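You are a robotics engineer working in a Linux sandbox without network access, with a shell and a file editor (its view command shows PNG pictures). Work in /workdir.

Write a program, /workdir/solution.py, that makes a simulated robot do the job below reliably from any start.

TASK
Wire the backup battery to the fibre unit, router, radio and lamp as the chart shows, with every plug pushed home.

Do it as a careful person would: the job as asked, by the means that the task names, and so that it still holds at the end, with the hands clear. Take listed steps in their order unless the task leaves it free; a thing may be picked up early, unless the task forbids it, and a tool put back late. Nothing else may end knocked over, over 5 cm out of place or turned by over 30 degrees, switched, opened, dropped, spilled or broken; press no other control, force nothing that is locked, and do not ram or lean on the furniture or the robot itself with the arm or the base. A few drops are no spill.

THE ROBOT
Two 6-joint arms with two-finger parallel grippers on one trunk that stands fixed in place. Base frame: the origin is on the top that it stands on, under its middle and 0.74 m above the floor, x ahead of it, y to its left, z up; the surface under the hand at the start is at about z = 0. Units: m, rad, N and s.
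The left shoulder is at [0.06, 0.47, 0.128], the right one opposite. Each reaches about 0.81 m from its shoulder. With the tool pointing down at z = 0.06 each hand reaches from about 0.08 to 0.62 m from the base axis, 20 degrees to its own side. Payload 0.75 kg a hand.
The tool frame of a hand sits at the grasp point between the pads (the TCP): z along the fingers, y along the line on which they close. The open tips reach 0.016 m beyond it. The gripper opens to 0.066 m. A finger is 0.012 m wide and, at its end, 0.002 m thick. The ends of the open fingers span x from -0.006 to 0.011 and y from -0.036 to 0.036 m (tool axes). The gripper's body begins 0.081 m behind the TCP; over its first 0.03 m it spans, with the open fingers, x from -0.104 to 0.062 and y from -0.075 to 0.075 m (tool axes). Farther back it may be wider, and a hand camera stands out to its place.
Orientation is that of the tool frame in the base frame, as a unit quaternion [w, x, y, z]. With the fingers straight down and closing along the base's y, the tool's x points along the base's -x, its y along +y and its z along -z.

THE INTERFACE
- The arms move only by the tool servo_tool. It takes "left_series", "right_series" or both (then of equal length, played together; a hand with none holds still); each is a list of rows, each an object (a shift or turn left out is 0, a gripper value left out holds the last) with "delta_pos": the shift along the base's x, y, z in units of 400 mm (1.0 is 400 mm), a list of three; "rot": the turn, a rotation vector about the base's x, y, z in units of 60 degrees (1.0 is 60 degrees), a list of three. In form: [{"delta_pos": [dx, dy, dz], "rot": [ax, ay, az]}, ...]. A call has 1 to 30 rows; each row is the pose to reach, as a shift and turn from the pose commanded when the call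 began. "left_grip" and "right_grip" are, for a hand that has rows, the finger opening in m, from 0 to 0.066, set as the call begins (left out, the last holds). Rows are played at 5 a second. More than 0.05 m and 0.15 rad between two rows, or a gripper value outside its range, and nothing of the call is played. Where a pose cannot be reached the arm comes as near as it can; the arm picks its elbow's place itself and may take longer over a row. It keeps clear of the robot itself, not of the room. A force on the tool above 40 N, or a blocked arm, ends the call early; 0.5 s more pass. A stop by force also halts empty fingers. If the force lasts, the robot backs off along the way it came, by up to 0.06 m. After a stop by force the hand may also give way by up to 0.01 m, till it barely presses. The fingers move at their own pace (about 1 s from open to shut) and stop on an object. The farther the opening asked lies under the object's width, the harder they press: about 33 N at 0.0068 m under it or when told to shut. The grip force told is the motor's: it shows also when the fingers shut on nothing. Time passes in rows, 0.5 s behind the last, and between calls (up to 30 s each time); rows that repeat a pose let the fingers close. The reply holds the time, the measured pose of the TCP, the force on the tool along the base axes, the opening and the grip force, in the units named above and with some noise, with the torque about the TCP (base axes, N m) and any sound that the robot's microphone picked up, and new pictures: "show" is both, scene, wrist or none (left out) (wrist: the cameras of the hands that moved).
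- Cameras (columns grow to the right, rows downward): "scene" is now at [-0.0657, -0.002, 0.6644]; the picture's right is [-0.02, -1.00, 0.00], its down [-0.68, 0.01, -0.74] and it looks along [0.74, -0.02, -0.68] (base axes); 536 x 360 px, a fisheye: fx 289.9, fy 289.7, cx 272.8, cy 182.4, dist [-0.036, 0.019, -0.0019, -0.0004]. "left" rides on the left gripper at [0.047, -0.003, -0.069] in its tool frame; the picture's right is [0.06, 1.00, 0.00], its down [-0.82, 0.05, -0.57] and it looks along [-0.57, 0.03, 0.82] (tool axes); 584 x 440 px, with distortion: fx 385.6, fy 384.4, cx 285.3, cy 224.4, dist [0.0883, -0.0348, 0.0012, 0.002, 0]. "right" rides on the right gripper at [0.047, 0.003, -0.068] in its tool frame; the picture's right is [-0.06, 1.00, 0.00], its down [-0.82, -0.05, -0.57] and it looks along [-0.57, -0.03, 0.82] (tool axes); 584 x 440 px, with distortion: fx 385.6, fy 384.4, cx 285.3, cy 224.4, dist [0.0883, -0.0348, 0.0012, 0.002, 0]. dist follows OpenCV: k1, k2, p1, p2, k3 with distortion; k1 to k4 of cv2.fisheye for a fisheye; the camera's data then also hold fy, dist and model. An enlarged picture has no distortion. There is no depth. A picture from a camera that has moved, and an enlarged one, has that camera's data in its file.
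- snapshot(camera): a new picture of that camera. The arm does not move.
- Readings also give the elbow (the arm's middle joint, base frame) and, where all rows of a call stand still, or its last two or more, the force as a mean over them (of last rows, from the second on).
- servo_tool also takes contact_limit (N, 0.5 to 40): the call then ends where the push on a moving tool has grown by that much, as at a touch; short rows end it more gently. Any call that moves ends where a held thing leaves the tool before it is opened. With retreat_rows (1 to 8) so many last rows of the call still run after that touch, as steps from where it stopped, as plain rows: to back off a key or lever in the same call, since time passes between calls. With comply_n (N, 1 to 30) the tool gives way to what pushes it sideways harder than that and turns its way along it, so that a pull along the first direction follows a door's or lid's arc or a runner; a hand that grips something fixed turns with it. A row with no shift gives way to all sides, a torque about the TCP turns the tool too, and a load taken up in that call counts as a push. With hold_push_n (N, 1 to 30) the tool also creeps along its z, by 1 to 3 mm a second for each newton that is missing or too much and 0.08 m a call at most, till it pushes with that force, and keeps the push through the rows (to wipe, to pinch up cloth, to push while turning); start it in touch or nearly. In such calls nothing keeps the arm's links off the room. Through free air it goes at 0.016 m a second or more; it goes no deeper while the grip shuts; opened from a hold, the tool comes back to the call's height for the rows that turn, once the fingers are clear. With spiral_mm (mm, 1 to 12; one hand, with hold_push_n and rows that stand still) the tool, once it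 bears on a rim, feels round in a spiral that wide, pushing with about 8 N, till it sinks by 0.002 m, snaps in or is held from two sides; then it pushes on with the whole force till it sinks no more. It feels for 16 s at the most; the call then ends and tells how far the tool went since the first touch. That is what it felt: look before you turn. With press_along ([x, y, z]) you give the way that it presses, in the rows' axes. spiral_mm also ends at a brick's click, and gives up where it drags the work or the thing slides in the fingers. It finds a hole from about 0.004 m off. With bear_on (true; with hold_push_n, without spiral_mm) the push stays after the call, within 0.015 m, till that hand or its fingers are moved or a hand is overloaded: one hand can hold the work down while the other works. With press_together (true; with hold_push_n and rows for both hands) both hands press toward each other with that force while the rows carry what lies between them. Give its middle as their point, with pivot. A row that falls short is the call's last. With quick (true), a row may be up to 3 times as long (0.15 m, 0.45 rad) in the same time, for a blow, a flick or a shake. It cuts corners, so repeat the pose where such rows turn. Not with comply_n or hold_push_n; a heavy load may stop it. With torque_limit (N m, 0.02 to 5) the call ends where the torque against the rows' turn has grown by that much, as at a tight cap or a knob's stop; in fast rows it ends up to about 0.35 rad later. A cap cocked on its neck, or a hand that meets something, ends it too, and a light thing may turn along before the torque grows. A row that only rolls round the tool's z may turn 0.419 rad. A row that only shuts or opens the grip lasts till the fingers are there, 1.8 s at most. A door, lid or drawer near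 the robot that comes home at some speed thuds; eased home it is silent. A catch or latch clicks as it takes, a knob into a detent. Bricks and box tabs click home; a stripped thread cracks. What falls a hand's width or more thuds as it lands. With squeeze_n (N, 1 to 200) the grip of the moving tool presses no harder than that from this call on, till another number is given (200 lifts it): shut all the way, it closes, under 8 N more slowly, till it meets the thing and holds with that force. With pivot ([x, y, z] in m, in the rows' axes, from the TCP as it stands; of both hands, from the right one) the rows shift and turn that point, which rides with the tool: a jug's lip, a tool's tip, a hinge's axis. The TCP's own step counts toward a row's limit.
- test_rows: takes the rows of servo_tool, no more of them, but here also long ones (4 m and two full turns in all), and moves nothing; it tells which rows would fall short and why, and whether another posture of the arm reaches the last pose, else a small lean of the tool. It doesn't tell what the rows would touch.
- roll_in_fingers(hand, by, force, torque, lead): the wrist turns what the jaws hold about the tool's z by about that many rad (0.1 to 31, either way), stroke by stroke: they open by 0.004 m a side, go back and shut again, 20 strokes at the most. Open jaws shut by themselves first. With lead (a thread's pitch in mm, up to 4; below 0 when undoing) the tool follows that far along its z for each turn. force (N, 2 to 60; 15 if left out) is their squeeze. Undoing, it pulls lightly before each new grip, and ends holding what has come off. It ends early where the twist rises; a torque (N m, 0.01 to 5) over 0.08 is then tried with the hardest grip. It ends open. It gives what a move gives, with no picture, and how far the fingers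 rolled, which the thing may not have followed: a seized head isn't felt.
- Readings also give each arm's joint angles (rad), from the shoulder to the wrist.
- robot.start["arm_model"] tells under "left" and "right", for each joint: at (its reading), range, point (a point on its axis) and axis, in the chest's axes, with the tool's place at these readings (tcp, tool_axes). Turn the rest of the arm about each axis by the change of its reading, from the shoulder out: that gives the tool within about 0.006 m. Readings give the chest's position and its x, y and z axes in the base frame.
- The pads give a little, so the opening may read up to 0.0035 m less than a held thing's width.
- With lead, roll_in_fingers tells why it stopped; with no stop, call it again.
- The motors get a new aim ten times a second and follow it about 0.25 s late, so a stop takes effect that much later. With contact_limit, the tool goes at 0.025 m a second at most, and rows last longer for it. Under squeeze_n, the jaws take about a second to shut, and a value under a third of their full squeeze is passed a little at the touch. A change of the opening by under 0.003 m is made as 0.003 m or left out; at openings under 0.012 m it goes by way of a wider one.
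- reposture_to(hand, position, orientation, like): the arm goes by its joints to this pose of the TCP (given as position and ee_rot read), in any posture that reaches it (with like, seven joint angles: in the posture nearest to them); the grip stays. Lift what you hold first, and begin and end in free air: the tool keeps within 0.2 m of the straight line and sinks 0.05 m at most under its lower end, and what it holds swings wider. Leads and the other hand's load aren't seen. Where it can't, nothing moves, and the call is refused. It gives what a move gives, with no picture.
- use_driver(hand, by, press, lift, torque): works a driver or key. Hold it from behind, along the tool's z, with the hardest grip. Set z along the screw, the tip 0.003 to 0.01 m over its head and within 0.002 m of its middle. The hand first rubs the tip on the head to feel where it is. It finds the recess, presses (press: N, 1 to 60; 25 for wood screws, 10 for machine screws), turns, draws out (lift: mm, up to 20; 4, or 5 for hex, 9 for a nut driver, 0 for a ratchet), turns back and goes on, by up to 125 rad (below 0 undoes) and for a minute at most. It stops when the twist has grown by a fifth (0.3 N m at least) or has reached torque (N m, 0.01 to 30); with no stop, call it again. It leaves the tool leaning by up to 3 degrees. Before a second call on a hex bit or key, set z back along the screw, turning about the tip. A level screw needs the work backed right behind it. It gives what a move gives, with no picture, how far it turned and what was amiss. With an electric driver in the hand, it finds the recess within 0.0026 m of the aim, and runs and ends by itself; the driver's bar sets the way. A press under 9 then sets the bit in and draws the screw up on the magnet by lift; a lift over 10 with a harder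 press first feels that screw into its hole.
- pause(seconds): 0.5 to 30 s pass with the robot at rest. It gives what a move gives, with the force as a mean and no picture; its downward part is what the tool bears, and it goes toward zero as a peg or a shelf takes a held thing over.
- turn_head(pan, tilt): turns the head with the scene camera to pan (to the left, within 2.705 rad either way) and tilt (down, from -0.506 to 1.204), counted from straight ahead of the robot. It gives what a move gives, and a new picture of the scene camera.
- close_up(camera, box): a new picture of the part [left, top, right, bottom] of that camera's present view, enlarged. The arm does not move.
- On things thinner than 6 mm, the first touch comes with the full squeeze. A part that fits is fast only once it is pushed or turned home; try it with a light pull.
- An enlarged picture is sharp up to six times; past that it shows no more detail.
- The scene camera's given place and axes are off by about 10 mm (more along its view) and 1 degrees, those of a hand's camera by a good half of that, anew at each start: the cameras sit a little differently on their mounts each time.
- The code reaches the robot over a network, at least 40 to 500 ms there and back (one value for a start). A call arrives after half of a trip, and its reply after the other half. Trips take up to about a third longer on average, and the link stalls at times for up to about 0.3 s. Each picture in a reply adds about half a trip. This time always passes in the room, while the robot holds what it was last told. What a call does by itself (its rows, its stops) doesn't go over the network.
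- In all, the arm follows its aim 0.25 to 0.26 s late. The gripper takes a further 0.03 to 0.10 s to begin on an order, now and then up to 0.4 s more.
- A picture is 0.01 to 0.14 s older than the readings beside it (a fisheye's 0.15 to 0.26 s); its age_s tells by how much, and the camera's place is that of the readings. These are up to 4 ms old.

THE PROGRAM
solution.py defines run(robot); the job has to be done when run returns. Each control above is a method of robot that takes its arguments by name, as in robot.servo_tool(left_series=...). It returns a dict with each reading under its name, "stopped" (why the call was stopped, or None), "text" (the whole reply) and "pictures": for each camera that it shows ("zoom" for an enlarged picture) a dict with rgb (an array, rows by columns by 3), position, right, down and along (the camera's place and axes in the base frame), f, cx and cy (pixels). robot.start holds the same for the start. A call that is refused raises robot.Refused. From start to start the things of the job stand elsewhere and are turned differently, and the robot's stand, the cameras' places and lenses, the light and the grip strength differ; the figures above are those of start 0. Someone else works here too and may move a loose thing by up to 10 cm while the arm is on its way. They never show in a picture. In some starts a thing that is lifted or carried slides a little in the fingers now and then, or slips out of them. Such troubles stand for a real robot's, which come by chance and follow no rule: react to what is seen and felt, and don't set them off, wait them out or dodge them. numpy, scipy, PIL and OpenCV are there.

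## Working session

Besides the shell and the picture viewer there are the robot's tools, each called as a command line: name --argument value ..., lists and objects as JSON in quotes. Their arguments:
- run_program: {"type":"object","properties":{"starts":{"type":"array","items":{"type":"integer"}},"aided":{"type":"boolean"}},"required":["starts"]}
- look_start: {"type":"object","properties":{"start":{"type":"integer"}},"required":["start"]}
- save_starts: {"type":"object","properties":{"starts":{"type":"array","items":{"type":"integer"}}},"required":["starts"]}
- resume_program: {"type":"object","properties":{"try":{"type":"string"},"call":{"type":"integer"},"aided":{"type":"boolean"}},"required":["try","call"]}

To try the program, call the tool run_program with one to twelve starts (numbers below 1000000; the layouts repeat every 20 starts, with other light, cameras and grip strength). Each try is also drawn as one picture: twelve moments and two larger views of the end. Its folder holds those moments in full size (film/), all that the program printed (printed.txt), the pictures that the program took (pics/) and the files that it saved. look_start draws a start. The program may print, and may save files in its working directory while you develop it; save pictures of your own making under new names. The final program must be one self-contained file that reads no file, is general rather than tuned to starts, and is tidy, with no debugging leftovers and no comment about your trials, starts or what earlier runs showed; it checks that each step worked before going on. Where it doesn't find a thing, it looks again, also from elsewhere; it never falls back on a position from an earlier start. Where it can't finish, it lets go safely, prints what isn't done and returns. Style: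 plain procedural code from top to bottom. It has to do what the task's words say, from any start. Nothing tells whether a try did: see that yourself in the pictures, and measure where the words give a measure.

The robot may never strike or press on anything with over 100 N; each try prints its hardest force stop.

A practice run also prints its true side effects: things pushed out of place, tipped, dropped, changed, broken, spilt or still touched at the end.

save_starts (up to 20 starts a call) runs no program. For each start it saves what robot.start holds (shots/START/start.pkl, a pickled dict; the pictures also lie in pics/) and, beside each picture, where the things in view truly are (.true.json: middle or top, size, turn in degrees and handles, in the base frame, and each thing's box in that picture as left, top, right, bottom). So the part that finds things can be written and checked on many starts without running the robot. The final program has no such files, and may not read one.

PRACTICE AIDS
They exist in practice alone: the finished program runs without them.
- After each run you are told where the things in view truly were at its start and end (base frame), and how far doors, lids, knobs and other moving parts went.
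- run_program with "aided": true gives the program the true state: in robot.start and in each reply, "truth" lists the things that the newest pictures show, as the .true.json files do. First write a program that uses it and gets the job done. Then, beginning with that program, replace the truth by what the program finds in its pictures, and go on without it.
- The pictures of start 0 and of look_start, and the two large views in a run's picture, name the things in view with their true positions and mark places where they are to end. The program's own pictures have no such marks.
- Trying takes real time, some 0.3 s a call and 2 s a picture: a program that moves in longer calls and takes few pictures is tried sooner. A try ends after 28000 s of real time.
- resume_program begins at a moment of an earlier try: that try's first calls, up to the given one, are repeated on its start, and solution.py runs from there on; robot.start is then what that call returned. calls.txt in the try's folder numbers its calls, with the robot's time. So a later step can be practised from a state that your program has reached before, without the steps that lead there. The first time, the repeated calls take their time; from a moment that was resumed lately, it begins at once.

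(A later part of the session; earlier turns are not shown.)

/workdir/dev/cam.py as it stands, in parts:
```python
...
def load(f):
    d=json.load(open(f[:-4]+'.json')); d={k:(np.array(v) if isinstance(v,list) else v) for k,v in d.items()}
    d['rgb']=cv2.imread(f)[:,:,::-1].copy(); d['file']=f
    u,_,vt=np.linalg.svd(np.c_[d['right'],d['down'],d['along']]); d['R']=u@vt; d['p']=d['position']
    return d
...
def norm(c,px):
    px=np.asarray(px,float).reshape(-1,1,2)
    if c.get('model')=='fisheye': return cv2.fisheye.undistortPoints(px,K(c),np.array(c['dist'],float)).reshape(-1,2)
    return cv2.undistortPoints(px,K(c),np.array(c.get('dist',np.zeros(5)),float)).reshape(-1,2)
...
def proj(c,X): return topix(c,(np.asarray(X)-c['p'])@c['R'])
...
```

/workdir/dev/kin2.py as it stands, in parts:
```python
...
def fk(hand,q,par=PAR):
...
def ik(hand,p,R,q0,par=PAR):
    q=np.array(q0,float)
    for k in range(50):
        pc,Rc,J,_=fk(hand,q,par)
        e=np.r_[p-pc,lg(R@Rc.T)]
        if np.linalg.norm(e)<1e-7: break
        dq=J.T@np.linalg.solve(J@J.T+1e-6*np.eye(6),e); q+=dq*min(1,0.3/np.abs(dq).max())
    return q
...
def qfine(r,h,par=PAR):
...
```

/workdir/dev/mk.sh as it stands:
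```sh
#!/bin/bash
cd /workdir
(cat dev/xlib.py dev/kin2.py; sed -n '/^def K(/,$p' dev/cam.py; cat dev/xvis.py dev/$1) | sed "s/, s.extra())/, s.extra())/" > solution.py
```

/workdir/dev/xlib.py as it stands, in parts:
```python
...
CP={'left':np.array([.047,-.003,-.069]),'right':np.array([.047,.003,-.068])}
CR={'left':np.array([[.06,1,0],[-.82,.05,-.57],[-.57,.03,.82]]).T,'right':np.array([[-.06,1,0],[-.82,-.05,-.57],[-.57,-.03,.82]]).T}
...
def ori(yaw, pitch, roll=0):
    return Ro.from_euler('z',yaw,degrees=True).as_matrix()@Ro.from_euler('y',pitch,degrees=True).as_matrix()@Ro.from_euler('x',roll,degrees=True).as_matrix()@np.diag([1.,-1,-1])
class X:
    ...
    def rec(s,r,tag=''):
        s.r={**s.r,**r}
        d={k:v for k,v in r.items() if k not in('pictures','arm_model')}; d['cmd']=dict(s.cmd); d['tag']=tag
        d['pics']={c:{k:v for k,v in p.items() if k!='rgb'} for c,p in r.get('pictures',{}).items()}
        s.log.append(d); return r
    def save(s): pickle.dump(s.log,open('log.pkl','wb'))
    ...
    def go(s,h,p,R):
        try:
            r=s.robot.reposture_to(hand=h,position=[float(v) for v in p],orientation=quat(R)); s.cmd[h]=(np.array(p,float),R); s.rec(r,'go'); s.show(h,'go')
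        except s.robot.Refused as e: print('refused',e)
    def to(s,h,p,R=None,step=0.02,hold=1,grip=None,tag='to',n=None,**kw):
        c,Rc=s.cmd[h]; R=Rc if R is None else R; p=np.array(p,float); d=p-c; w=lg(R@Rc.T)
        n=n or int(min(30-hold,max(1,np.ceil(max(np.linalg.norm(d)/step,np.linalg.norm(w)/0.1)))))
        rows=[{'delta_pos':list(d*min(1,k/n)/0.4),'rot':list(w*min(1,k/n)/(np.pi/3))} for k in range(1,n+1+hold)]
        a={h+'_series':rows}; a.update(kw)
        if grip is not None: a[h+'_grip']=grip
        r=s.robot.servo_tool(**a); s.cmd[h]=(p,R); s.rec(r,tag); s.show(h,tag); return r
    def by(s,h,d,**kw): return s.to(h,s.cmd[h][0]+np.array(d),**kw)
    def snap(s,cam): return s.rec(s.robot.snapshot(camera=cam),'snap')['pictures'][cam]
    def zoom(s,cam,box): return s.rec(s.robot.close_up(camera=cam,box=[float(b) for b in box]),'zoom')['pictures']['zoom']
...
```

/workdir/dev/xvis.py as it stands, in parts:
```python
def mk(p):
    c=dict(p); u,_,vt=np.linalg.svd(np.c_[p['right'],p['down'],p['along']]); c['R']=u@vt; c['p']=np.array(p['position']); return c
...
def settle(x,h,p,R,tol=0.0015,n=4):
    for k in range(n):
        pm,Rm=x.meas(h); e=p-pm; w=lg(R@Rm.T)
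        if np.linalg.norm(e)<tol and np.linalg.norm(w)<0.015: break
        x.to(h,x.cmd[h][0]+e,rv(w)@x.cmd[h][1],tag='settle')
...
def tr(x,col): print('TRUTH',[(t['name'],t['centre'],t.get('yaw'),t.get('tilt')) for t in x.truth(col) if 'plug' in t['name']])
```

```bash
cd /workdir; cat dev/e4.py; echo ------; cat dev/e5.py; echo -----; cat runs/011*/printed.txt | tail -50; cat runs/011*/calls.txt | tail -30; ls runs/011*/pics; cat dev/mont.py; cat dev/plot.py
```

```text
def run(robot):
    x=X(robot)
    x.go('left',(0.42,0.35,0.2),ori(180,0))
    h='right'
    x.go(h,(0.45,-0.28,0.2),ori(-97,0))
    yaw=grasp(x,h,'white',(0.485,-0.26,0.007),-97,0)
    x.by(h,[0,0,0.05],tag='lift'); x.snap(h); tr(x,'white'); x.zoom(h,[190,100,390,250])
    x.to(h,(0.47,-0.17,0.07),ori(-180,0),tag='turn'); x.snap(h); x.snap('scene'); tr(x,'white')
    x.by(h,[0,0,-0.05],tag='put'); x.snap(h);tr(x,'white')
    x.by(h,[0,0,0],grip=0.04,hold=5,tag='open'); x.snap(h);tr(x,'white')
    x.by(h,[0,0,0.1],tag='up'); x.snap(h);tr(x,'white')
    x.zoom('scene',[170,170,400,300])
    x.save()
------
def run(robot):
    x=X(robot); x.rec(robot.pause(seconds=0.5))
    h='right'
    x.go(h,(0.46,-0.18,0.15),ori(-90,0))
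    x.go(h,(0.46,-0.18,0.12),ori(16,12))
    yaw=grasp(x,h,'white',(0.466,-0.178,0.007),16,12,back=0.002)
    x.zoom(h,[200,120,380,255])
    x.by(h,[0,0,0.06],tag='lift'); x.snap(h); tr(x,'white'); x.zoom(h,[200,120,380,255])
    x.to(h,(0.385,0.004,0.065),ori(0,12),tag='carry'); x.snap(h); tr(x,'white'); x.zoom(h,[200,120,380,255]); x.zoom(h,[200,200,380,335])
    x.by(h,[-0.02,0,0],tag='near'); x.snap(h); tr(x,'white'); x.zoom(h,[200,140,380,275])
    x.zoom('scene',[170,170,400,300])
    x.save()
-----
go right t 39.5 p [ 459.1 -179.2  130.1] cmd-p [ 0.9 -0.8 19.9] rot [ 1.4 -2.   0.2] F [8.3, 6.0, -1.9] M [0.11, -0.23, -0.04] op 0.0398 0.0  
go right t 41.7 p [ 457.3 -180.5  112.7] cmd-p [2.7 0.5 7.3] rot [ 0.6 -0.7  0.1] F [-9.2, -5.5, -1.7] M [0.02, -0.17, 0.0] op 0.0398 0.0  
above right t 42.7 p [ 464.6 -177.7  100.9] cmd-p [3.6 0.3 6.9] rot [ 0.8 -1.   0.2] F [-14.2, -9.4, -2.3] M [0.03, 0.01, -0.03] op 0.0499 0.0  
plug [ 0.4615 -0.1817  0.007 ] 15.641080754028224 [0.0161 0.0299]
near right t 44.2 p [ 465.8 -180.    71.6] cmd-p [ 1.6 -0.7  3.4] rot [ 0.2 -0.4 -0.3] F [1.3, 2.3, 3.5] M [-0.14, 0.24, 0.01] op 0.0359 0.1  
settle right t 45.2 p [ 463.9 -181.8   62.6] cmd-p [ 1.4 -0.   9. ] rot [ 0.7 -0.9 -0.4] F [8.1, 5.4, 1.6] M [-0.06, 0.28, 0.0] op 0.0359 0.1  
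settle right t 46.3 p [ 463.5 -182.1   61.7] cmd-p [ 1.7  1.  15.5] rot [ 1.3 -1.6 -0.3] F [13.7, 8.6, -0.3] M [-0.09, 0.21, 0.04] op 0.0359 0.1  
settle right t 47.4 p [ 463.5 -181.1   64.8] cmd-p [ 1.9  1.1 18.9] rot [ 1.4 -2.  -0.1] F [15.9, 10.7, -1.2] M [-0.19, 0.21, 0.01] op 0.0359 0.1  
settle right t 48.4 p [ 463.8 -180.9   68.6] cmd-p [ 1.9  0.9 18.4] rot [ 1.3 -1.9  0.2] F [16.9, 11.3, -0.7] M [-0.13, 0.25, -0.01] op 0.0359 0.0  
plug [ 0.4643 -0.179   0.007 ] 15.670775923557784 [0.016  0.0323]
near right t 49.8 p [ 465.8 -179.9   60.4] cmd-p [2.6 2.4 6.2] rot [ 0.5 -0.8  0.3] F [-7.1, -4.4, 1.1] M [0.0, 0.18, 0.04] op 0.0359 0.0  
settle right t 50.8 p [ 469.1 -178.6   51.8] cmd-p [-0.   2.6  2.6] rot [ 0.4 -0.4  0.2] F [2.2, 1.3, 3.9] M [-0.2, 0.2, -0.03] op 0.0359 0.0  
settle right t 51.9 p [ 466.9 -179.2   45.7] cmd-p [-0.4  3.4  5.1] rot [ 0.4 -0.3  0.2] F [3.9, 2.5, 3.1] M [-0.19, 0.22, 0.0] op 0.0359 0.0  
settle right t 52.9 p [ 465.  -179.1   46.6] cmd-p [1.1 4.2 6.6] rot [ 0.7 -0.9  0.1] F [-13.1, -9.4, -0.3] M [0.08, -0.26, 0.0] op 0.0359 0.0  
settle right t 54.0 p [ 465.9 -177.6   46.5] cmd-p [1.7 3.4 8.3] rot [ 0.7 -1.  -0.1] F [0.1, 0.8, 0.7] M [-0.1, 0.27, 0.04] op 0.0359 0.0  
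down right t 55.3 p [ 467.  -176.9   44.1] cmd-p [1.2 1.9 4.7] rot [ 0.4 -0.5  0.1] F [5.6, 3.5, 2.8] M [-0.1, 0.26, -0.03] op 0.0359 0.0  
down right t 56.3 p [ 466.1 -177.3   38.4] cmd-p [1.6 0.8 4.4] rot [ 0.4 -0.5  0.1] F [4.2, 3.2, 3.4] M [-0.08, 0.29, -0.04] op 0.0359 0.1  
down right t 57.3 p [ 466.4 -177.4   34.6] cmd-p [ 1.7 -0.2  2.2] rot [ 0.2 -0.3 -0. ] F [2.0, 2.0, 3.7] M [-0.08, 0.23, -0.05] op 0.0359 0.0  
down right t 58.4 p [ 466.3 -177.2   28.4] cmd-p [ 2.  -1.4  2.4] rot [ 0.2 -0.3 -0. ] F [2.6, 1.7, 3.7] M [-0.07, 0.24, -0.03] op 0.0359 0.1  
down right t 59.4 p [ 466.8 -179.1   22.1] cmd-p [ 1.7 -0.7  2.7] rot [ 0.4 -0.4 -0. ] F [1.8, 1.4, 3.5] M [-0.06, 0.3, 0.01] op 0.0359 0.1  
down right t 60.5 p [ 466.9 -179.2   17.2] cmd-p [1.3 0.2 1.6] rot [ 0.4 -0.4 -0. ] F [1.8, 1.4, 6.1] M [-0.18, 0.21, -0.02] op 0.0359 0.1  
down right t 61.5 p [ 467. -179.   17.] cmd-p [ 0.8  0.8 -4.2] rot [ 0.3 -0.1  0.4] F [3.4, 3.8, 17.3] M [-0.43, 0.18, -0.06] op 0.0359 0.2  
shut right t 63.8 p [ 470.1 -187.1   16.3] cmd-p [-2.3  8.9  0.5] rot [ 0.6 -0.5  1.1] F [-4.6, -5.3, 10.4] M [-0.1, -0.05, -0.09] op 0.0159 33.2  
[('white flat plug', [0.467, -0.187, 0.006], 103.0, 90), ('white small flat plug', [0.547, 0.222, 0.005], -6.0, 90)]
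lift right t 65.7 p [ 464.2 -182.3   54.4] cmd-p [ 3.6  4.1 22.4] rot [ 1.6 -2.2 -0. ] F [0.1, -0.1, -6.2] M [0.23, -0.21, -0.02] op 0.0159 33.1  
TRUTH [('white flat plug', [0.461, -0.182, 0.044], 105.0, 92), ('white small flat plug', [0.547, 0.222, 0.005], -6.0, 90)]
carry right t 68.9 p [390.2 -12.9  58.5] cmd-p [-5.2 16.9  6.5] rot [ 0.7 -0.1 -1.5] F [-6.0, -8.5, -0.4] M [0.12, -0.25, -0.04] op 0.0159 33.1  right hand out of reach, approached as far as the arm can: row 11 (row 11: the arm is stretched; short by 0.016 m and 0.017 rad)
TRUTH [('white flat plug', [0.388, -0.015, 0.049], 92.0, 92), ('white small flat plug', [0.548, 0.225, 0.005], 16.0, 90)]
near right t 70.8 p [369.3 -15.2  43.1] cmd-p [-4.3 19.2 21.9] rot [ 1.9 -1.2 -1.5] F [17.2, 22.5, -0.7] M [-0.21, 0.15, 0.03] op 0.0159 32.7  
TRUTH [('white flat plug', [0.366, -0.017, 0.034], 92.0, 93), ('white small flat plug', [0.548, 0.225, 0.005], 20.0, 90)]
45 48.4 s servo_tool
46 48.5 s snapshot
47 49.8 s servo_tool
48 50.8 s servo_tool
49 51.9 s servo_tool
50 52.9 s servo_tool
51 54.0 s servo_tool
52 54.2 s snapshot
53 55.3 s servo_tool
54 56.3 s servo_tool
55 57.3 s servo_tool
56 58.4 s servo_tool
57 59.4 s servo_tool
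58 60.5 s servo_tool
59 61.5 s servo_tool
60 61.7 s snapshot
61 63.8 s servo_tool
62 63.9 s snapshot
63 64.2 s close_up
64 65.7 s servo_tool
65 65.8 s snapshot
66 66.0 s close_up
67 68.9 s servo_tool
68 69.0 s snapshot
69 69.3 s close_up
70 69.5 s close_up
71 70.8 s servo_tool
72 71.0 s snapshot
73 71.2 s close_up
74 71.4 s close_up
042_right.json
042_right.png
048_right.json
048_right.png
055_right.json
055_right.png
062_right.json
062_right.png
071_right.json
071_right.png
074_right.json
074_right.png
075_zoom.json
075_zoom.png
077_right.json
077_right.png
078_zoom.json
078_zoom.png
081_right.json
081_right.png
082_zoom.json
082_zoom.png
083_zoom.json
083_zoom.png
085_right.json
085_right.png
086_zoom.json
086_zoom.png
087_zoom.json
087_zoom.png
import cv2,numpy as np,sys
def mont(fs,out='/workdir/view/m.png',cols=3,size=(584,440),rot=None,label=True):
    ims=[]
    for f in fs:
        im=cv2.imread(f) if isinstance(f,str) else f
        if rot is not None: im=cv2.rotate(im,rot)
        s=min(size[0]/im.shape[1],size[1]/im.shape[0])
        im=cv2.resize(im,(int(im.shape[1]*s),int(im.shape[0]*s)),interpolation=cv2.INTER_AREA if s<1 else cv2.INTER_CUBIC)
        c=np.zeros((size[1],size[0],3),np.uint8); c[:im.shape[0],:im.shape[1]]=im
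        if label and isinstance(f,str):
            p=f.split('/'); t=(p[-3].split('_')[-1]+' ' if len(p)>2 else '')+p[-1][:-4]
            cv2.putText(c,t,(3,14),0,0.5,(0,0,0),3); cv2.putText(c,t,(3,14),0,0.5,(0,255,255),1)
        ims.append(c)
    while len(ims)%cols: ims.append(np.zeros_like(ims[0]))
    cv2.imwrite(out,np.vstack([np.hstack(ims[i:i+cols]) for i in range(0,len(ims),cols)]))
if __name__=='__main__':
    a=sys.argv[1:]; cols=3; size=(584,440); out='/workdir/view/m.png'
    while a[0].startswith('-'):
        if a[0]=='-c': cols=int(a[1])
        if a[0]=='-s': size=tuple(map(int,a[1].split('x')))
        if a[0]=='-o': out=a[1]
        a=a[2:]
    mont(a,out,cols,size)
import cv2,numpy as np
COL=[(200,80,0),(0,0,220),(0,150,0),(180,0,180),(0,140,200),(90,90,90),(0,0,0)]
def panel(series,w=800,h=180,title='',scatter=False):
    im=np.full((h,w,3),255,np.uint8)
    S=[(np.arange(len(s)),np.asarray(s,float)) if not isinstance(s,tuple) else (np.asarray(s[0],float),np.asarray(s[1],float)) for s in series]
    x0=min(np.nanmin(s[0]) for s in S);x1=max(np.nanmax(s[0]) for s in S);y0=min(np.nanmin(s[1]) for s in S);y1=max(np.nanmax(s[1]) for s in S)
    x1+=1e-9;y1+=1e-9
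    X=lambda x:(45+(x-x0)/(x1-x0)*(w-55)); Y=lambda y:(h-18-(y-y0)/(y1-y0)*(h-30))
    def ticks(a,b,n):
        st=10**np.floor(np.log10((b-a)/n)); st*= [k for k in (1,2,5,10) if (b-a)/(st*k)<=n*1.3][0]
        return np.arange(np.ceil(a/st),np.floor(b/st)+1)*st
    for t in ticks(y0,y1,7):
        cv2.line(im,(45,int(Y(t))),(w,int(Y(t))),(215,215,215) if t else (150,150,150)); cv2.putText(im,'%g'%round(t,6),(2,int(Y(t))+4),0,0.38,(0,0,0))
    for t in ticks(x0,x1,10):
        cv2.line(im,(int(X(t)),0),(int(X(t)),h-16),(225,225,225)); cv2.putText(im,'%g'%round(t,6),(int(X(t))-8,h-4),0,0.38,(0,0,0))
    for i,(x,y) in enumerate(S):
        ok=np.isfinite(x)&np.isfinite(y); P=np.c_[X(x[ok]),Y(y[ok])].astype(np.int32)
        if not scatter: cv2.polylines(im,[P],False,COL[i%7],1,cv2.LINE_AA)
        for p in P: cv2.circle(im,tuple(int(v) for v in p),2 if scatter else 1,COL[i%7],-1)
    cv2.putText(im,title,(50,12),0,0.45,(0,0,0)); return im
def grid(P,cols,out='/workdir/view/m.png'):
    P=list(P)
    while len(P)%cols: P.append(np.full_like(P[0],255))
    cv2.imwrite(out,np.vstack([np.hstack(P[i:i+cols]) for i in range(0,len(P),cols)]))
```

```bash
cd /workdir; python dev/mont.py -c 3 runs/011*/pics/074_right.png runs/011*/pics/075_zoom.png runs/011*/pics/081_right.png runs/011*/pics/085_right.png runs/011*/pics/086_zoom.png runs/011*/pics/087_zoom.png; python - <<'E'
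import json
print(json.dumps(json.load(open('/workdir/shots/0/pics/000_scene.true.json')),indent=0)[:3000])
E
```

```text
{
"time_s": 0.0,
"things": [
{
"name": "yellow lead",
"centre": [
0.447,
-0.094,
0.003
],
"corners": [
[
0.481,
0.127,
0.006
],
[
0.481,
0.127,
0.006
],
[
0.39,
-0.312,
0.006
],
[
0.39,
-0.312,
0.006
]
],
"top_z": 0.006,
"box": [
231,
220,
380,
246
]
},
{
"name": "yellow round plug",
"centre": [
0.478,
0.149,
0.006
],
"size": [
0.012,
0.012,
0.048
],
"yaw": 7.0,
"tilt": 90,
"foot_top_z": [
0.0,
0.013
],
"box": [
214,
220,
231,
226
]
},
{
"name": "yellow round plug",
"centre": [
0.386,
-0.333,
0.006
],
"size": [
0.012,
0.012,
0.048
],
"yaw": 170.0,
"tilt": 90,
"foot_top_z": [
0.0,
0.013
],
"box": [
379,
240,
395,
247
]
},
{
"name": "blue lead",
"centre": [
0.4,
-0.004,
0.004
],
"corners": [
[
0.418,
-0.227,
0.006
],
[
0.408,
0.22,
0.006
],
[
0.408,
0.22,
0.006
],
[
0.418,
-0.227,
0.006
]
],
"top_z": 0.008,
"box": [
196,
237,
351,
247
]
},
{
"name": "blue round plug",
"centre": [
0.407,
0.242,
0.006
],
"size": [
0.012,
0.012,
0.048
],
"yaw": 3.0,
"tilt": 90,
"foot_top_z": [
-0.001,
0.013
],
"box": [
181,
239,
197,
245
]
},
{
"name": "blue round plug",
"centre": [
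0.424,
-0.248,
0.006
],
"size": [
0.012,
0.012,
0.048
],
"yaw": -162.0,
"tilt": 89,
"foot_top_z": [
-0.001,
0.014
],
"box": [
351,
232,
364,
238
]
},
{
"name": "white lead",
"centre": [
0.516,
-0.017,
0.003
],
"corners": [
[
0.545,
0.206,
0.005
],
[
0.545,
0.206,
0.005
],
[
0.488,
-0.239,
0.005
],
[
0.488,
-0.239,
0.005
]
],
"top_z": 0.005,
"box": [
208,
206,
350,
220
]
},
{
"name": "white flat plug",
"centre": [
0.485,
-0.26,
0.005
],
"size": [
0.017,
0.01,
0.047
],
"yaw": 173.0,
"tilt": 90,
"foot_top_z": [
0.0,
0.011
],
"box": [
350,
215,
364,
222
]
},
{
"name": "white small flat plug",
"centre": [
0.548,
0.226,
0.005
],
"size": [
0.017,
0.01,
0.044
],
"yaw": -7.0,
"tilt": 90,
"foot_top_z": [
0.0,
0.011
],
"box": [
197,
203,
208,
210
]
},
{
"name": "orange lead",
"centre": [
0.457,
0.096,
0.003
],
"corners": [
[
0.493,
0.314,
0.006
],
[
0.493,
0.314,
0.006
],
[
0.388,
-0.109,
0.005
],
[
0.388,
-0.109,
0.005
]
],
"top_z": 0.006,
"box": [
172,
218,
312,
247
]
},
{
"name": "orange flat plug",
"centre": [
0.377,
-0.128,
0.005
],
"size": [
0.017,
0.01,
0.047
],
"yaw": 148.0,
"tilt": 90,
"foot_top_z": [
0.0,
0.011
]
}
]
}
```

View /workdir/view/m.png

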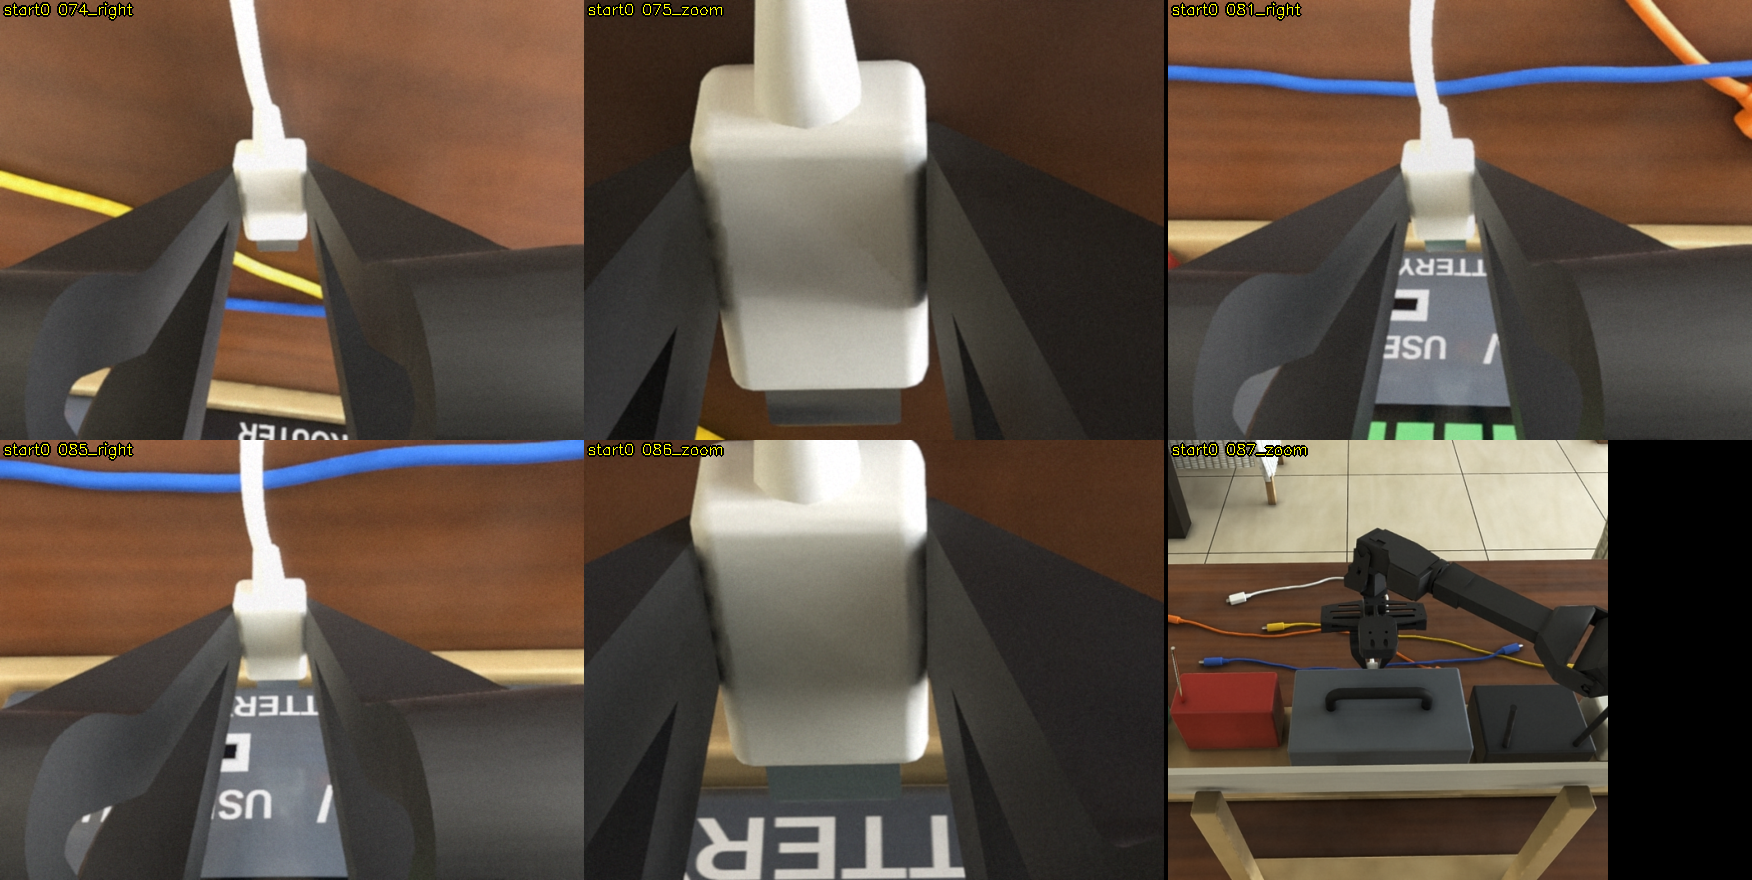

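View /workdir/start0/pics/000_scene.png

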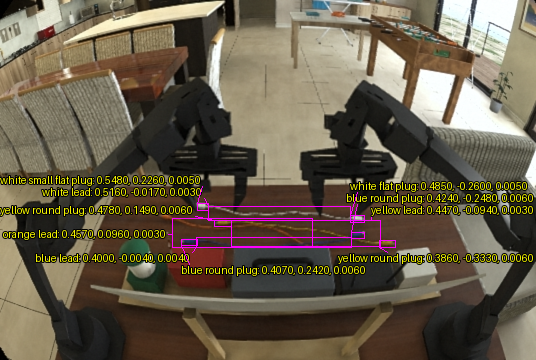

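```bash
cd /workdir; cat > dev/e6.py <<'E'
def run(robot):
    x=X(robot); x.rec(robot.pause(seconds=0.5))
    h='right'
    R=ori(0,10)
    x.to(h,(0.358,0.004,0.066),R,tag='near'); settle(x,h,np.array([0.358,0.004,0.046]),R,n=3)
    x.snap(h); tr(x,'white'); x.zoom(h,[200,190,380,325])
    for k in range(3):
        x.by(h,[-0.005,0,0]); x.snap(h); tr(x,'white'); x.zoom(h,[200,190,380,325])
    x.save()
E
bash dev/mk.sh e6.py
```

```text
(no output)
```

resume_program --try "runs/011_start0" --call 74 --aided true

```text
start 0: the program ran to its end; ended at 80 s after 14 calls; force stops 0; side effects: bk white lead a is still touched; picture: runs/012_start0/film.png
truly, at the start (base frame, m): yellow lead middle [0.447, -0.094, 0.003]; yellow round plug middle [0.478, 0.149, 0.006], turned 7.0 degrees; yellow round plug middle [0.386, -0.333, 0.006], turned 170.0 degrees; blue lead middle [0.4, -0.004, 0.004]; blue round plug middle [0.407, 0.242, 0.006], turned 3.0 degrees; blue round plug middle [0.424, -0.248, 0.006], turned -162.0 degrees; white lead middle [0.516, -0.017, 0.003]; white flat plug middle [0.485, -0.26, 0.005], turned 173.0 degrees; white small flat plug middle [0.548, 0.226, 0.005], turned -7.0 degrees; orange lead middle [0.457, 0.096, 0.003]; orange flat plug middle [0.377, -0.128, 0.005], turned 148.0 degrees
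truly, at the end (base frame, m): yellow lead middle [0.447, -0.094, 0.003]; yellow round plug middle [0.478, 0.149, 0.006], turned 7.0 degrees; blue lead middle [0.4, -0.004, 0.004]; blue round plug middle [0.407, 0.242, 0.006], turned 3.0 degrees; blue round plug middle [0.424, -0.248, 0.006], turned -162.0 degrees; white lead middle [0.525, 0.042, 0.01]; white flat plug middle [0.341, 0.003, 0.038], turned 90.0 degrees; white small flat plug middle [0.548, 0.226, 0.005], turned 25.0 degrees; orange lead middle [0.457, 0.096, 0.003]; orange round plug middle [0.499, 0.335, 0.006], turned -14.0 degrees
near right t 73.8 p [358.3   4.6  64.3] cmd-p [-0.3 -0.6  1.7] rot [ 0.1 -0.2 -0. ] F [14.0, 19.9, -0.9] M [-0.2, 0.23, 0.08] op 0.0159 33.5  
settle right t 74.9 p [357.5   3.9  47.4] cmd-p [ 0.2 -0.5  0.3] rot [ 0.1 -0.3  0.3] F [13.7, 20.0, -0.2] M [-0.17, 0.22, -0.03] op 0.0159 33.0  
TRUTH [('white flat plug', [0.355, 0.003, 0.038], 90.0, 90), ('white small flat plug', [0.548, 0.226, 0.005], 24.0, 90)]
to right t 76.3 p [353.3   3.7  47.2] cmd-p [-0.6 -0.3  0.5] rot [ 0.2 -0.3  0.1] F [15.5, 22.1, 0.2] M [-0.17, 0.22, 0.04] op 0.0159 32.9  
TRUTH [('white flat plug', [0.351, 0.003, 0.038], 90.0, 90), ('white small flat plug', [0.548, 0.226, 0.005], 24.0, 90)]
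to right t 77.8 p [348.3   3.9  47.7] cmd-p [-0.6 -0.5  0. ] rot [ 0.1 -0.2 -0. ] F [14.9, 22.0, -1.1] M [-0.23, 0.23, 0.08] op 0.0159 33.0  
TRUTH [('white flat plug', [0.346, 0.003, 0.038], 90.0, 90), ('white small flat plug', [0.548, 0.226, 0.005], 24.0, 90)]
to right t 79.2 p [343.4   3.7  47.9] cmd-p [-0.7 -0.3 -0.2] rot [ 0.2 -0.2  0.1] F [14.0, 20.3, -0.6] M [-0.15, 0.25, 0.02] op 0.0159 32.9  
TRUTH [('white flat plug', [0.341, 0.003, 0.038], 90.0, 90), ('white small flat plug', [0.548, 0.226, 0.005], 25.0, 90)]
```

```bash
cd /workdir; ls runs/012*/pics/*.png; python dev/mont.py -c 4 -s 480x364 $(ls runs/012*/pics/*right.png | tail -4) $(ls runs/012*/pics/*zoom.png | tail -4); tail -3 runs/012*/calls.txt
```

```text
runs/012_start0/pics/089_zoom.png
runs/012_start0/pics/094_right.png
runs/012_start0/pics/095_zoom.png
runs/012_start0/pics/097_right.png
runs/012_start0/pics/098_zoom.png
runs/012_start0/pics/100_right.png
runs/012_start0/pics/101_zoom.png
runs/012_start0/pics/103_right.png
runs/012_start0/pics/104_zoom.png
86 79.2 s servo_tool
87 79.4 s snapshot
88 79.6 s close_up
```

View /workdir/view/m.png

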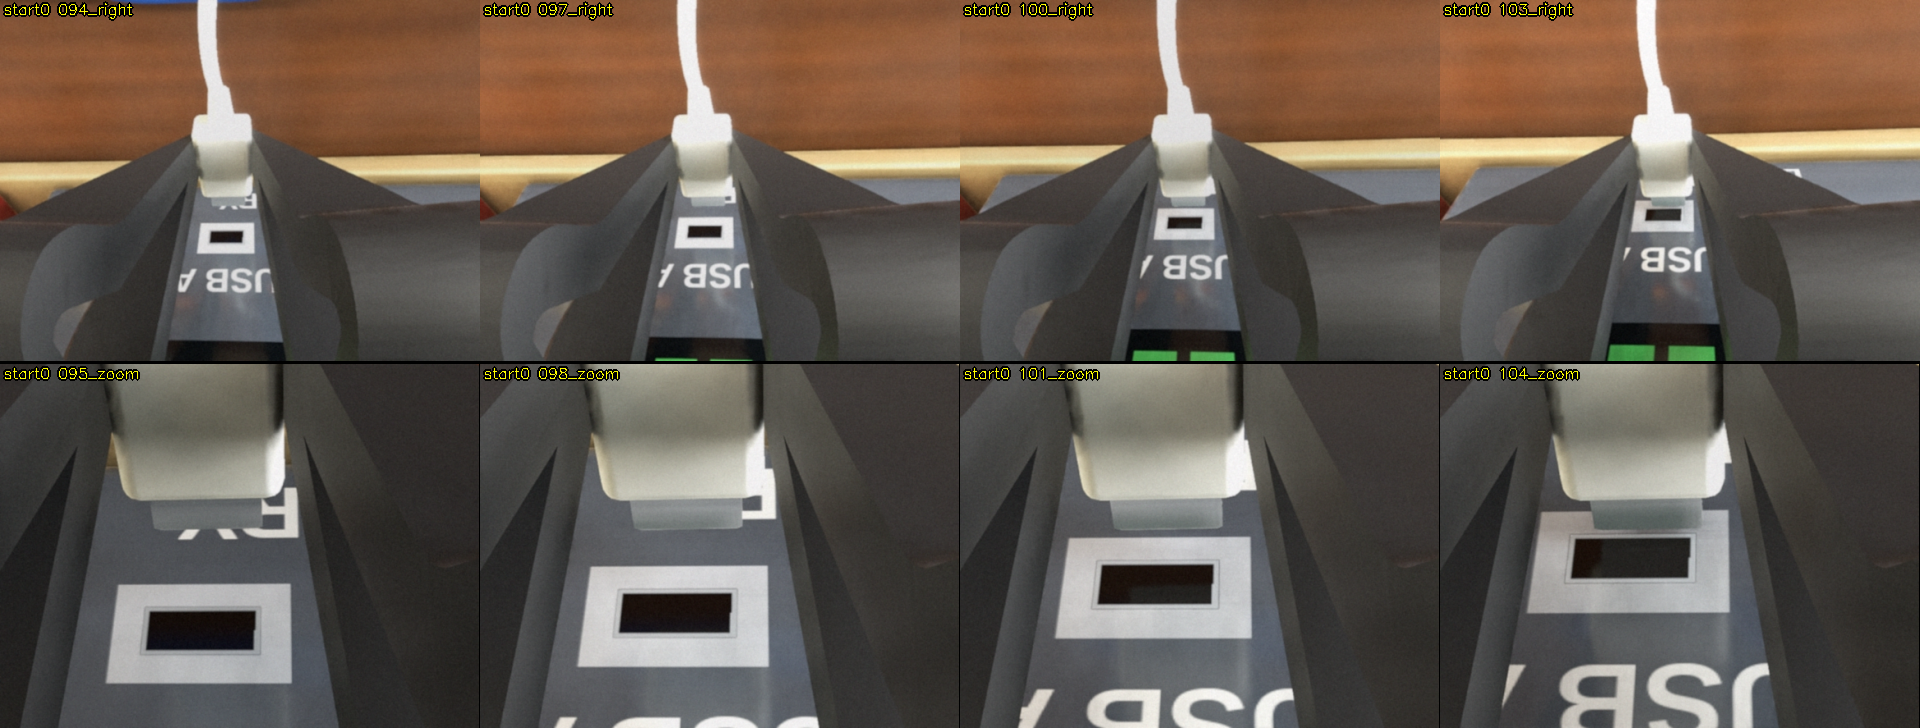

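```bash
cd /workdir; python - <<'E'
import cv2,numpy as np
ims=[]
for f,(x,y) in (('095',(243,322)),('101',(236,268)),('104',(232,236))):
    im=cv2.imread(f'runs/012_start0/pics/{f}_zoom.png')[y-90:y+70,x-130:x+130]
    im=(255*(im/255.)**0.5).astype(np.uint8)
    ims.append(cv2.resize(im,None,fx=3,fy=3,interpolation=cv2.INTER_CUBIC))
cv2.imwrite('view/m.png',np.vstack([np.hstack(ims[:2]),np.hstack([ims[2],ims[2]*0])]))
E
```

```text
(no output)
```

View /workdir/view/m.png

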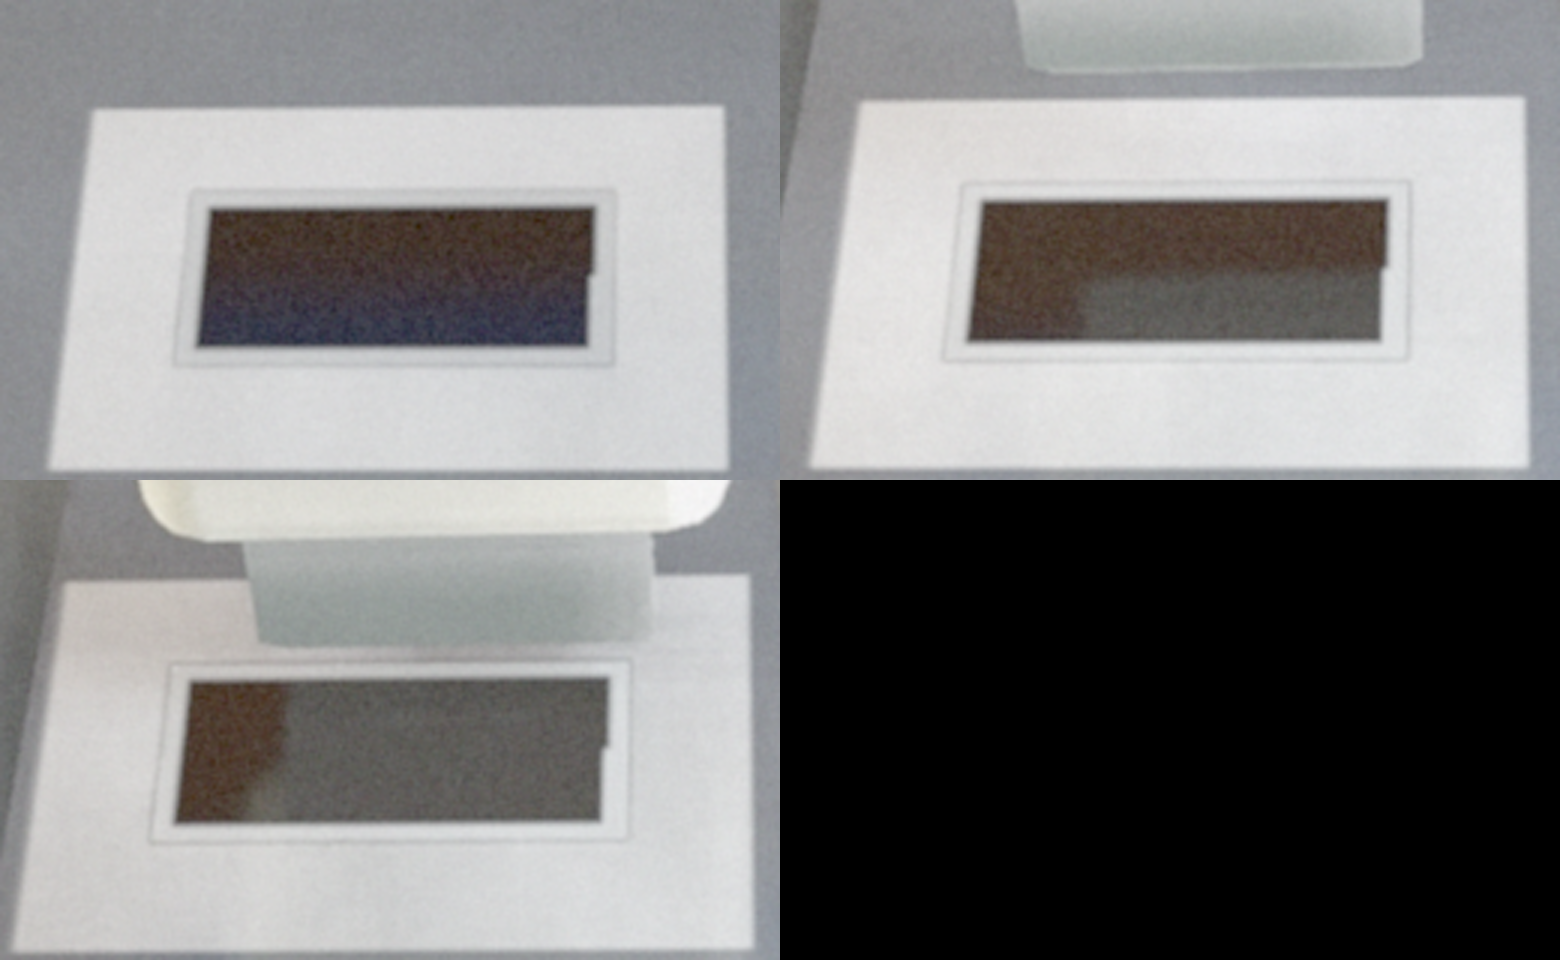

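```bash
cd /workdir; cat > dev/e6.py <<'E'
def run(robot):
    x=X(robot); x.rec(robot.pause(seconds=0.5))
    h='right'
    x.cmd[h]=(np.array([0.3427,0.0034,0.0477]),ori(0,10))
    for k in range(9):
        x.by(h,[-0.005,0,0],hold=2); print(x.r['right_joint angles']); x.zoom(h,[200,130,380,265]); tr(x,'white')
    x.save()
E
bash dev/mk.sh e6.py
```

```text
(no output)
```

resume_program --try "runs/012_start0" --call 88 --aided true

```text
start 0: the program ran to its end; ended at 94 s after 19 calls; force stops 0; side effects: bk white lead a is still touched; picture: runs/013_start0/film.png
truly, at the start (base frame, m): yellow lead middle [0.447, -0.094, 0.003]; yellow round plug middle [0.478, 0.149, 0.006], turned 7.0 degrees; yellow round plug middle [0.386, -0.333, 0.006], turned 170.0 degrees; blue lead middle [0.4, -0.004, 0.004]; blue round plug middle [0.407, 0.242, 0.006], turned 3.0 degrees; blue round plug middle [0.424, -0.248, 0.006], turned -162.0 degrees; white lead middle [0.516, -0.017, 0.003]; white flat plug middle [0.485, -0.26, 0.005], turned 173.0 degrees; white small flat plug middle [0.548, 0.226, 0.005], turned -7.0 degrees; orange lead middle [0.457, 0.096, 0.003]; orange flat plug middle [0.377, -0.128, 0.005], turned 148.0 degrees
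truly, at the end (base frame, m): yellow lead middle [0.447, -0.094, 0.003]; yellow round plug middle [0.478, 0.149, 0.006], turned 7.0 degrees; yellow round plug middle [0.386, -0.333, 0.006], turned 170.0 degrees; blue lead middle [0.4, -0.004, 0.004]; blue round plug middle [0.407, 0.242, 0.006], turned 3.0 degrees; blue round plug middle [0.424, -0.248, 0.006], turned -162.0 degrees; white lead middle [0.523, 0.036, 0.012]; white flat plug middle [0.339, -0.014, 0.043], turned 85.0 degrees; white small flat plug middle [0.548, 0.226, 0.005], turned 25.0 degrees; orange lead middle [0.457, 0.096, 0.003]; orange round plug middle [0.499, 0.335, 0.006], turned -14.0 degrees
8 p [341.4   1.4  48.4] cmd-p [-8.7  2.  -0.7] rot [-0.1  0.5  0.7] F [15.7, 20.2, -1.0] M [-0.15, 0.21, 0.03] op 0.0159 33.1  
[0.983, 0.867, 0.0, 0.806, 0.14, 1.555, -2.155]
TRUTH [('white flat plug', [0.339, 0.001, 0.039], 89.0, 90), ('white small flat plug', [0.548, 0.226, 0.005], 25.0, 90)]
to right t 85.3 p [341.2  -1.4  49. ] cmd-p [-13.5   4.8  -1.3] rot [-0.2  0.8  1.3] F [17.9, 19.6, -2.0] M [-0.08, 0.17, -0.03] op 0.0159 33.1  
[0.981, 0.848, 0.0, 0.84, 0.136, 1.538, -2.15]
TRUTH [('white flat plug', [0.339, -0.002, 0.039], 88.0, 90), ('white small flat plug', [0.548, 0.226, 0.005], 25.0, 90)]
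to right t 86.7 p [341.5  -3.5  49.6] cmd-p [-18.8   6.9  -1.9] rot [-0.3  1.1  1.8] F [18.6, 19.6, -1.9] M [-0.12, 0.18, 0.0] op 0.0159 33.0  
[0.979, 0.834, 0.0, 0.866, 0.133, 1.52, -2.145]
TRUTH [('white flat plug', [0.339, -0.004, 0.04], 88.0, 89), ('white small flat plug', [0.548, 0.226, 0.005], 25.0, 90)]
to right t 88.2 p [341.3  -5.3  50.1] cmd-p [-23.6   8.7  -2.4] rot [-0.4  1.4  2.2] F [19.8, 19.4, -1.6] M [-0.1, 0.11, 0.01] op 0.0159 33.0  
[0.979, 0.82, 0.0, 0.89, 0.131, 1.506, -2.138]
TRUTH [('white flat plug', [0.339, -0.006, 0.04], 87.0, 89), ('white small flat plug', [0.548, 0.226, 0.005], 25.0, 90)]
to right t 89.7 p [341.1  -7.1  50.7] cmd-p [-28.4  10.5  -3. ] rot [-0.3  1.6  2.8] F [20.6, 20.5, -2.0] M [-0.05, 0.1, 0.03] op 0.0159 32.8  
[0.977, 0.808, 0.0, 0.909, 0.127, 1.494, -2.131]
TRUTH [('white flat plug', [0.339, -0.008, 0.041], 87.0, 89), ('white small flat plug', [0.548, 0.226, 0.005], 25.0, 90)]
to right t 91.2 p [341.3  -8.7  51.1] cmd-p [-33.6  12.1  -3.4] rot [-0.4  2.   3.3] F [23.8, 20.3, -1.6] M [-0.03, 0.14, -0.03] op 0.0159 33.1  
[0.977, 0.796, 0.0, 0.93, 0.126, 1.48, -2.126]
TRUTH [('white flat plug', [0.339, -0.009, 0.041], 86.0, 88), ('white small flat plug', [0.548, 0.226, 0.005], 25.0, 90)]
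to right t 92.6 p [341.2 -11.4  51.8] cmd-p [-38.5  14.8  -4.1] rot [-0.5  2.2  3.7] F [23.6, 19.4, -2.5] M [-0.02, 0.12, -0.04] op 0.0159 32.8  
[0.976, 0.782, 0.0, 0.955, 0.122, 1.468, -2.121]
TRUTH [('white flat plug', [0.339, -0.012, 0.042], 86.0, 88), ('white small flat plug', [0.548, 0.226, 0.005], 25.0, 90)]
to right t 94.1 p [341.1 -13.3  52.6] cmd-p [-43.4  16.7  -4.9] rot [-0.6  2.5  4.2] F [24.2, 17.6, -2.1] M [0.07, -0.02, -0.02] op 0.0159 32.9  
[0.974, 0.768, 0.0, 0.976, 0.12, 1.454, -2.112]
TRUTH [('white flat plug', [0.339, -0.014, 0.043], 85.0, 88), ('white small flat plug', [0.548, 0.226, 0.005], 25.0, 90)]
```

```bash
cd /workdir; cat > dev/a5.py <<'E'
import pickle,sys,numpy as np
sys.path.insert(0,'/workdir/dev')
from kin2 import *
np.set_printoptions(precision=1,suppress=True,linewidth=220)
for f in sys.argv[2:]:
    h=sys.argv[1]
    L=pickle.load(open(f+'/log.pkl','rb'))
    for d in L:
        if h+'_position' not in d or not d['tag']: continue
        q=qfine(d,h); qc=ik(h,*d['cmd'][h],q); p,R,J,P=fk(h,q)
        F=np.array(d[h+'_contact_force']);M=np.array(d[h+'_moment'])
        Jw=J.copy(); Jw[:3]=np.cross(J[3:].T,P[4]-P).T
        print(d['tag'],'dq',(qc-q)*1000,'tauTCP',-(J.T@np.r_[F,M]),'tauW',np.round(-(Jw.T@np.r_[F,M]),2).tolist())
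E
python dev/a5.py right runs/012_start0 runs/013_start0
```

```text
near dq [  0.4 -11.3  15.9  -1.6  -8.2  -0.2] tauTCP [ 0.6  0.7  4.  -0.   4.5  0. ] tauW [-0.07, -4.04, -0.83, -0.08, -0.3, 0.04]
settle dq [  0.7  -9.9  17.8  -4.  -13.1  -6.3] tauTCP [ 0.6  1.6  4.7 -0.2  4.6 -0.1] tauW [-0.13, -3.19, -0.1, -0.08, -0.26, -0.06]
to dq [  1.6 -11.5  19.9  -3.  -14.1  -1.7] tauTCP [ 0.8  2.   5.5 -0.1  5.1  0. ] tauW [0.05, -3.26, 0.19, -0.08, -0.27, 0.01]
to dq [  0.9 -11.4  21.6  -1.3 -14.6  -0.7] tauTCP [ 0.6  1.2  5.1 -0.1  5.   0. ] tauW [-0.12, -4.03, -0.14, -0.06, -0.33, 0.04]
to dq [  1.1  -9.1  17.6  -0.6 -13.2  -1.4] tauTCP [ 0.9  1.4  5.  -0.1  4.6 -0. ] tauW [0.16, -3.47, 0.16, -0.12, -0.27, -0.01]
to dq [ 4.4 -7.3 14.9  2.8 -5.7 -1.5] tauTCP [ 1.6  1.1  5.2  0.2  4.9 -0. ] tauW [0.86, -4.08, 0.05, -0.09, -0.26, -0.02]
to dq [12.8 -7.3 17.4  6.6 -3.5 -1.1] tauTCP [1.7 1.2 5.3 0.2 4.8 0. ] tauW [1.01, -3.79, 0.26, -0.09, -0.24, 0.0]
to dq [21.8 -2.8 11.9 10.5  1.1 -1.2] tauTCP [ 2.9  0.8  5.4  0.7  5.1 -0. ] tauW [2.26, -4.38, 0.18, -0.1, -0.16, -0.04]
to dq [31.  -1.9 12.2 13.8  4.6 -0.5] tauTCP [ 3.2  0.9  5.5  0.8  5.1 -0. ] tauW [2.52, -4.42, 0.27, -0.08, -0.2, -0.02]
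to dq [39.  -1.4 13.6 17.4  6.4 -1.5] tauTCP [ 3.7  1.1  5.9  1.   5.3 -0. ] tauW [3.11, -4.27, 0.51, -0.03, -0.15, -0.01]
to dq [47.3 -2.4 17.9 21.3  5.5 -3.2] tauTCP [3.7 1.  6.2 1.  5.6 0. ] tauW [3.09, -4.63, 0.57, -0.05, -0.1, 0.02]
to dq [56.1 -2.7 20.1 24.4  8.  -2.6] tauTCP [ 5.3  1.4  6.8  1.5  5.9 -0. ] tauW [4.65, -4.62, 0.83, -0.1, -0.1, -0.04]
to dq [65.3  0.1 17.7 28.4  9.6 -1.7] tauTCP [ 5.4  0.8  6.4  1.6  5.8 -0. ] tauW [4.8, -5.01, 0.63, -0.09, -0.08, -0.04]
to dq [74.   2.1 17.4 32.  12.4 -3.4] tauTCP [ 6.1  1.1  6.5  1.9  5.7 -0. ] tauW [5.57, -4.52, 0.91, -0.03, 0.07, -0.01]
```

```bash
cd /workdir; cat > dev/e7.py <<'E'
def zat(x,h,P,half):
    c=mk(x.snap(h)); u,v=proj(c,np.array(P)); s=half*c['f']/np.linalg.norm(np.array(P)-c['p'])
    return x.zoom(h,[max(0,u-s),max(0,v-s*0.75),min(584,u+s),min(440,v+s*0.75)])
def run(robot):
    x=X(robot)
    x.go('right',(0.40,-0.35,0.25),ori(180,0))
    h='left'
    for P,yaw in (((0.548,0.226,0.005),83),((0.499,0.335,0.006),76),((0.478,0.149,0.006),97)):
        P=np.array(P)
        # camera straight above, long axis along the picture's width
        R=ori(yaw+90,-34.8)
        p=P+[0,0,0.16]-R@CP[h]
        x.go(h,p,R); zat(x,h,P,0.036)
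        R=ori(yaw+90,20)
        p=P-R@CR[h][:,2]*0.16-R@CP[h]
        x.go(h,p,R); zat(x,h,P,0.036)
    x.go('left',(0.40,0.35,0.25),ori(180,0))
    h='right'
    for P,yaw in (((0.485,-0.26,0.005),83),((0.424,-0.248,0.006),108)):
        P=np.array(P)
        R=ori(yaw-270,-34.8)
        p=P+[0,0,0.16]-R@CP[h]
        x.go(h,p,R); zat(x,h,P,0.036)
        R=ori(yaw-270,20)
        p=P-R@CR[h][:,2]*0.16-R@CP[h]
        x.go(h,p,R); zat(x,h,P,0.036)
    x.save()
E
bash dev/mk.sh e7.py
```

```text
(no output)
```

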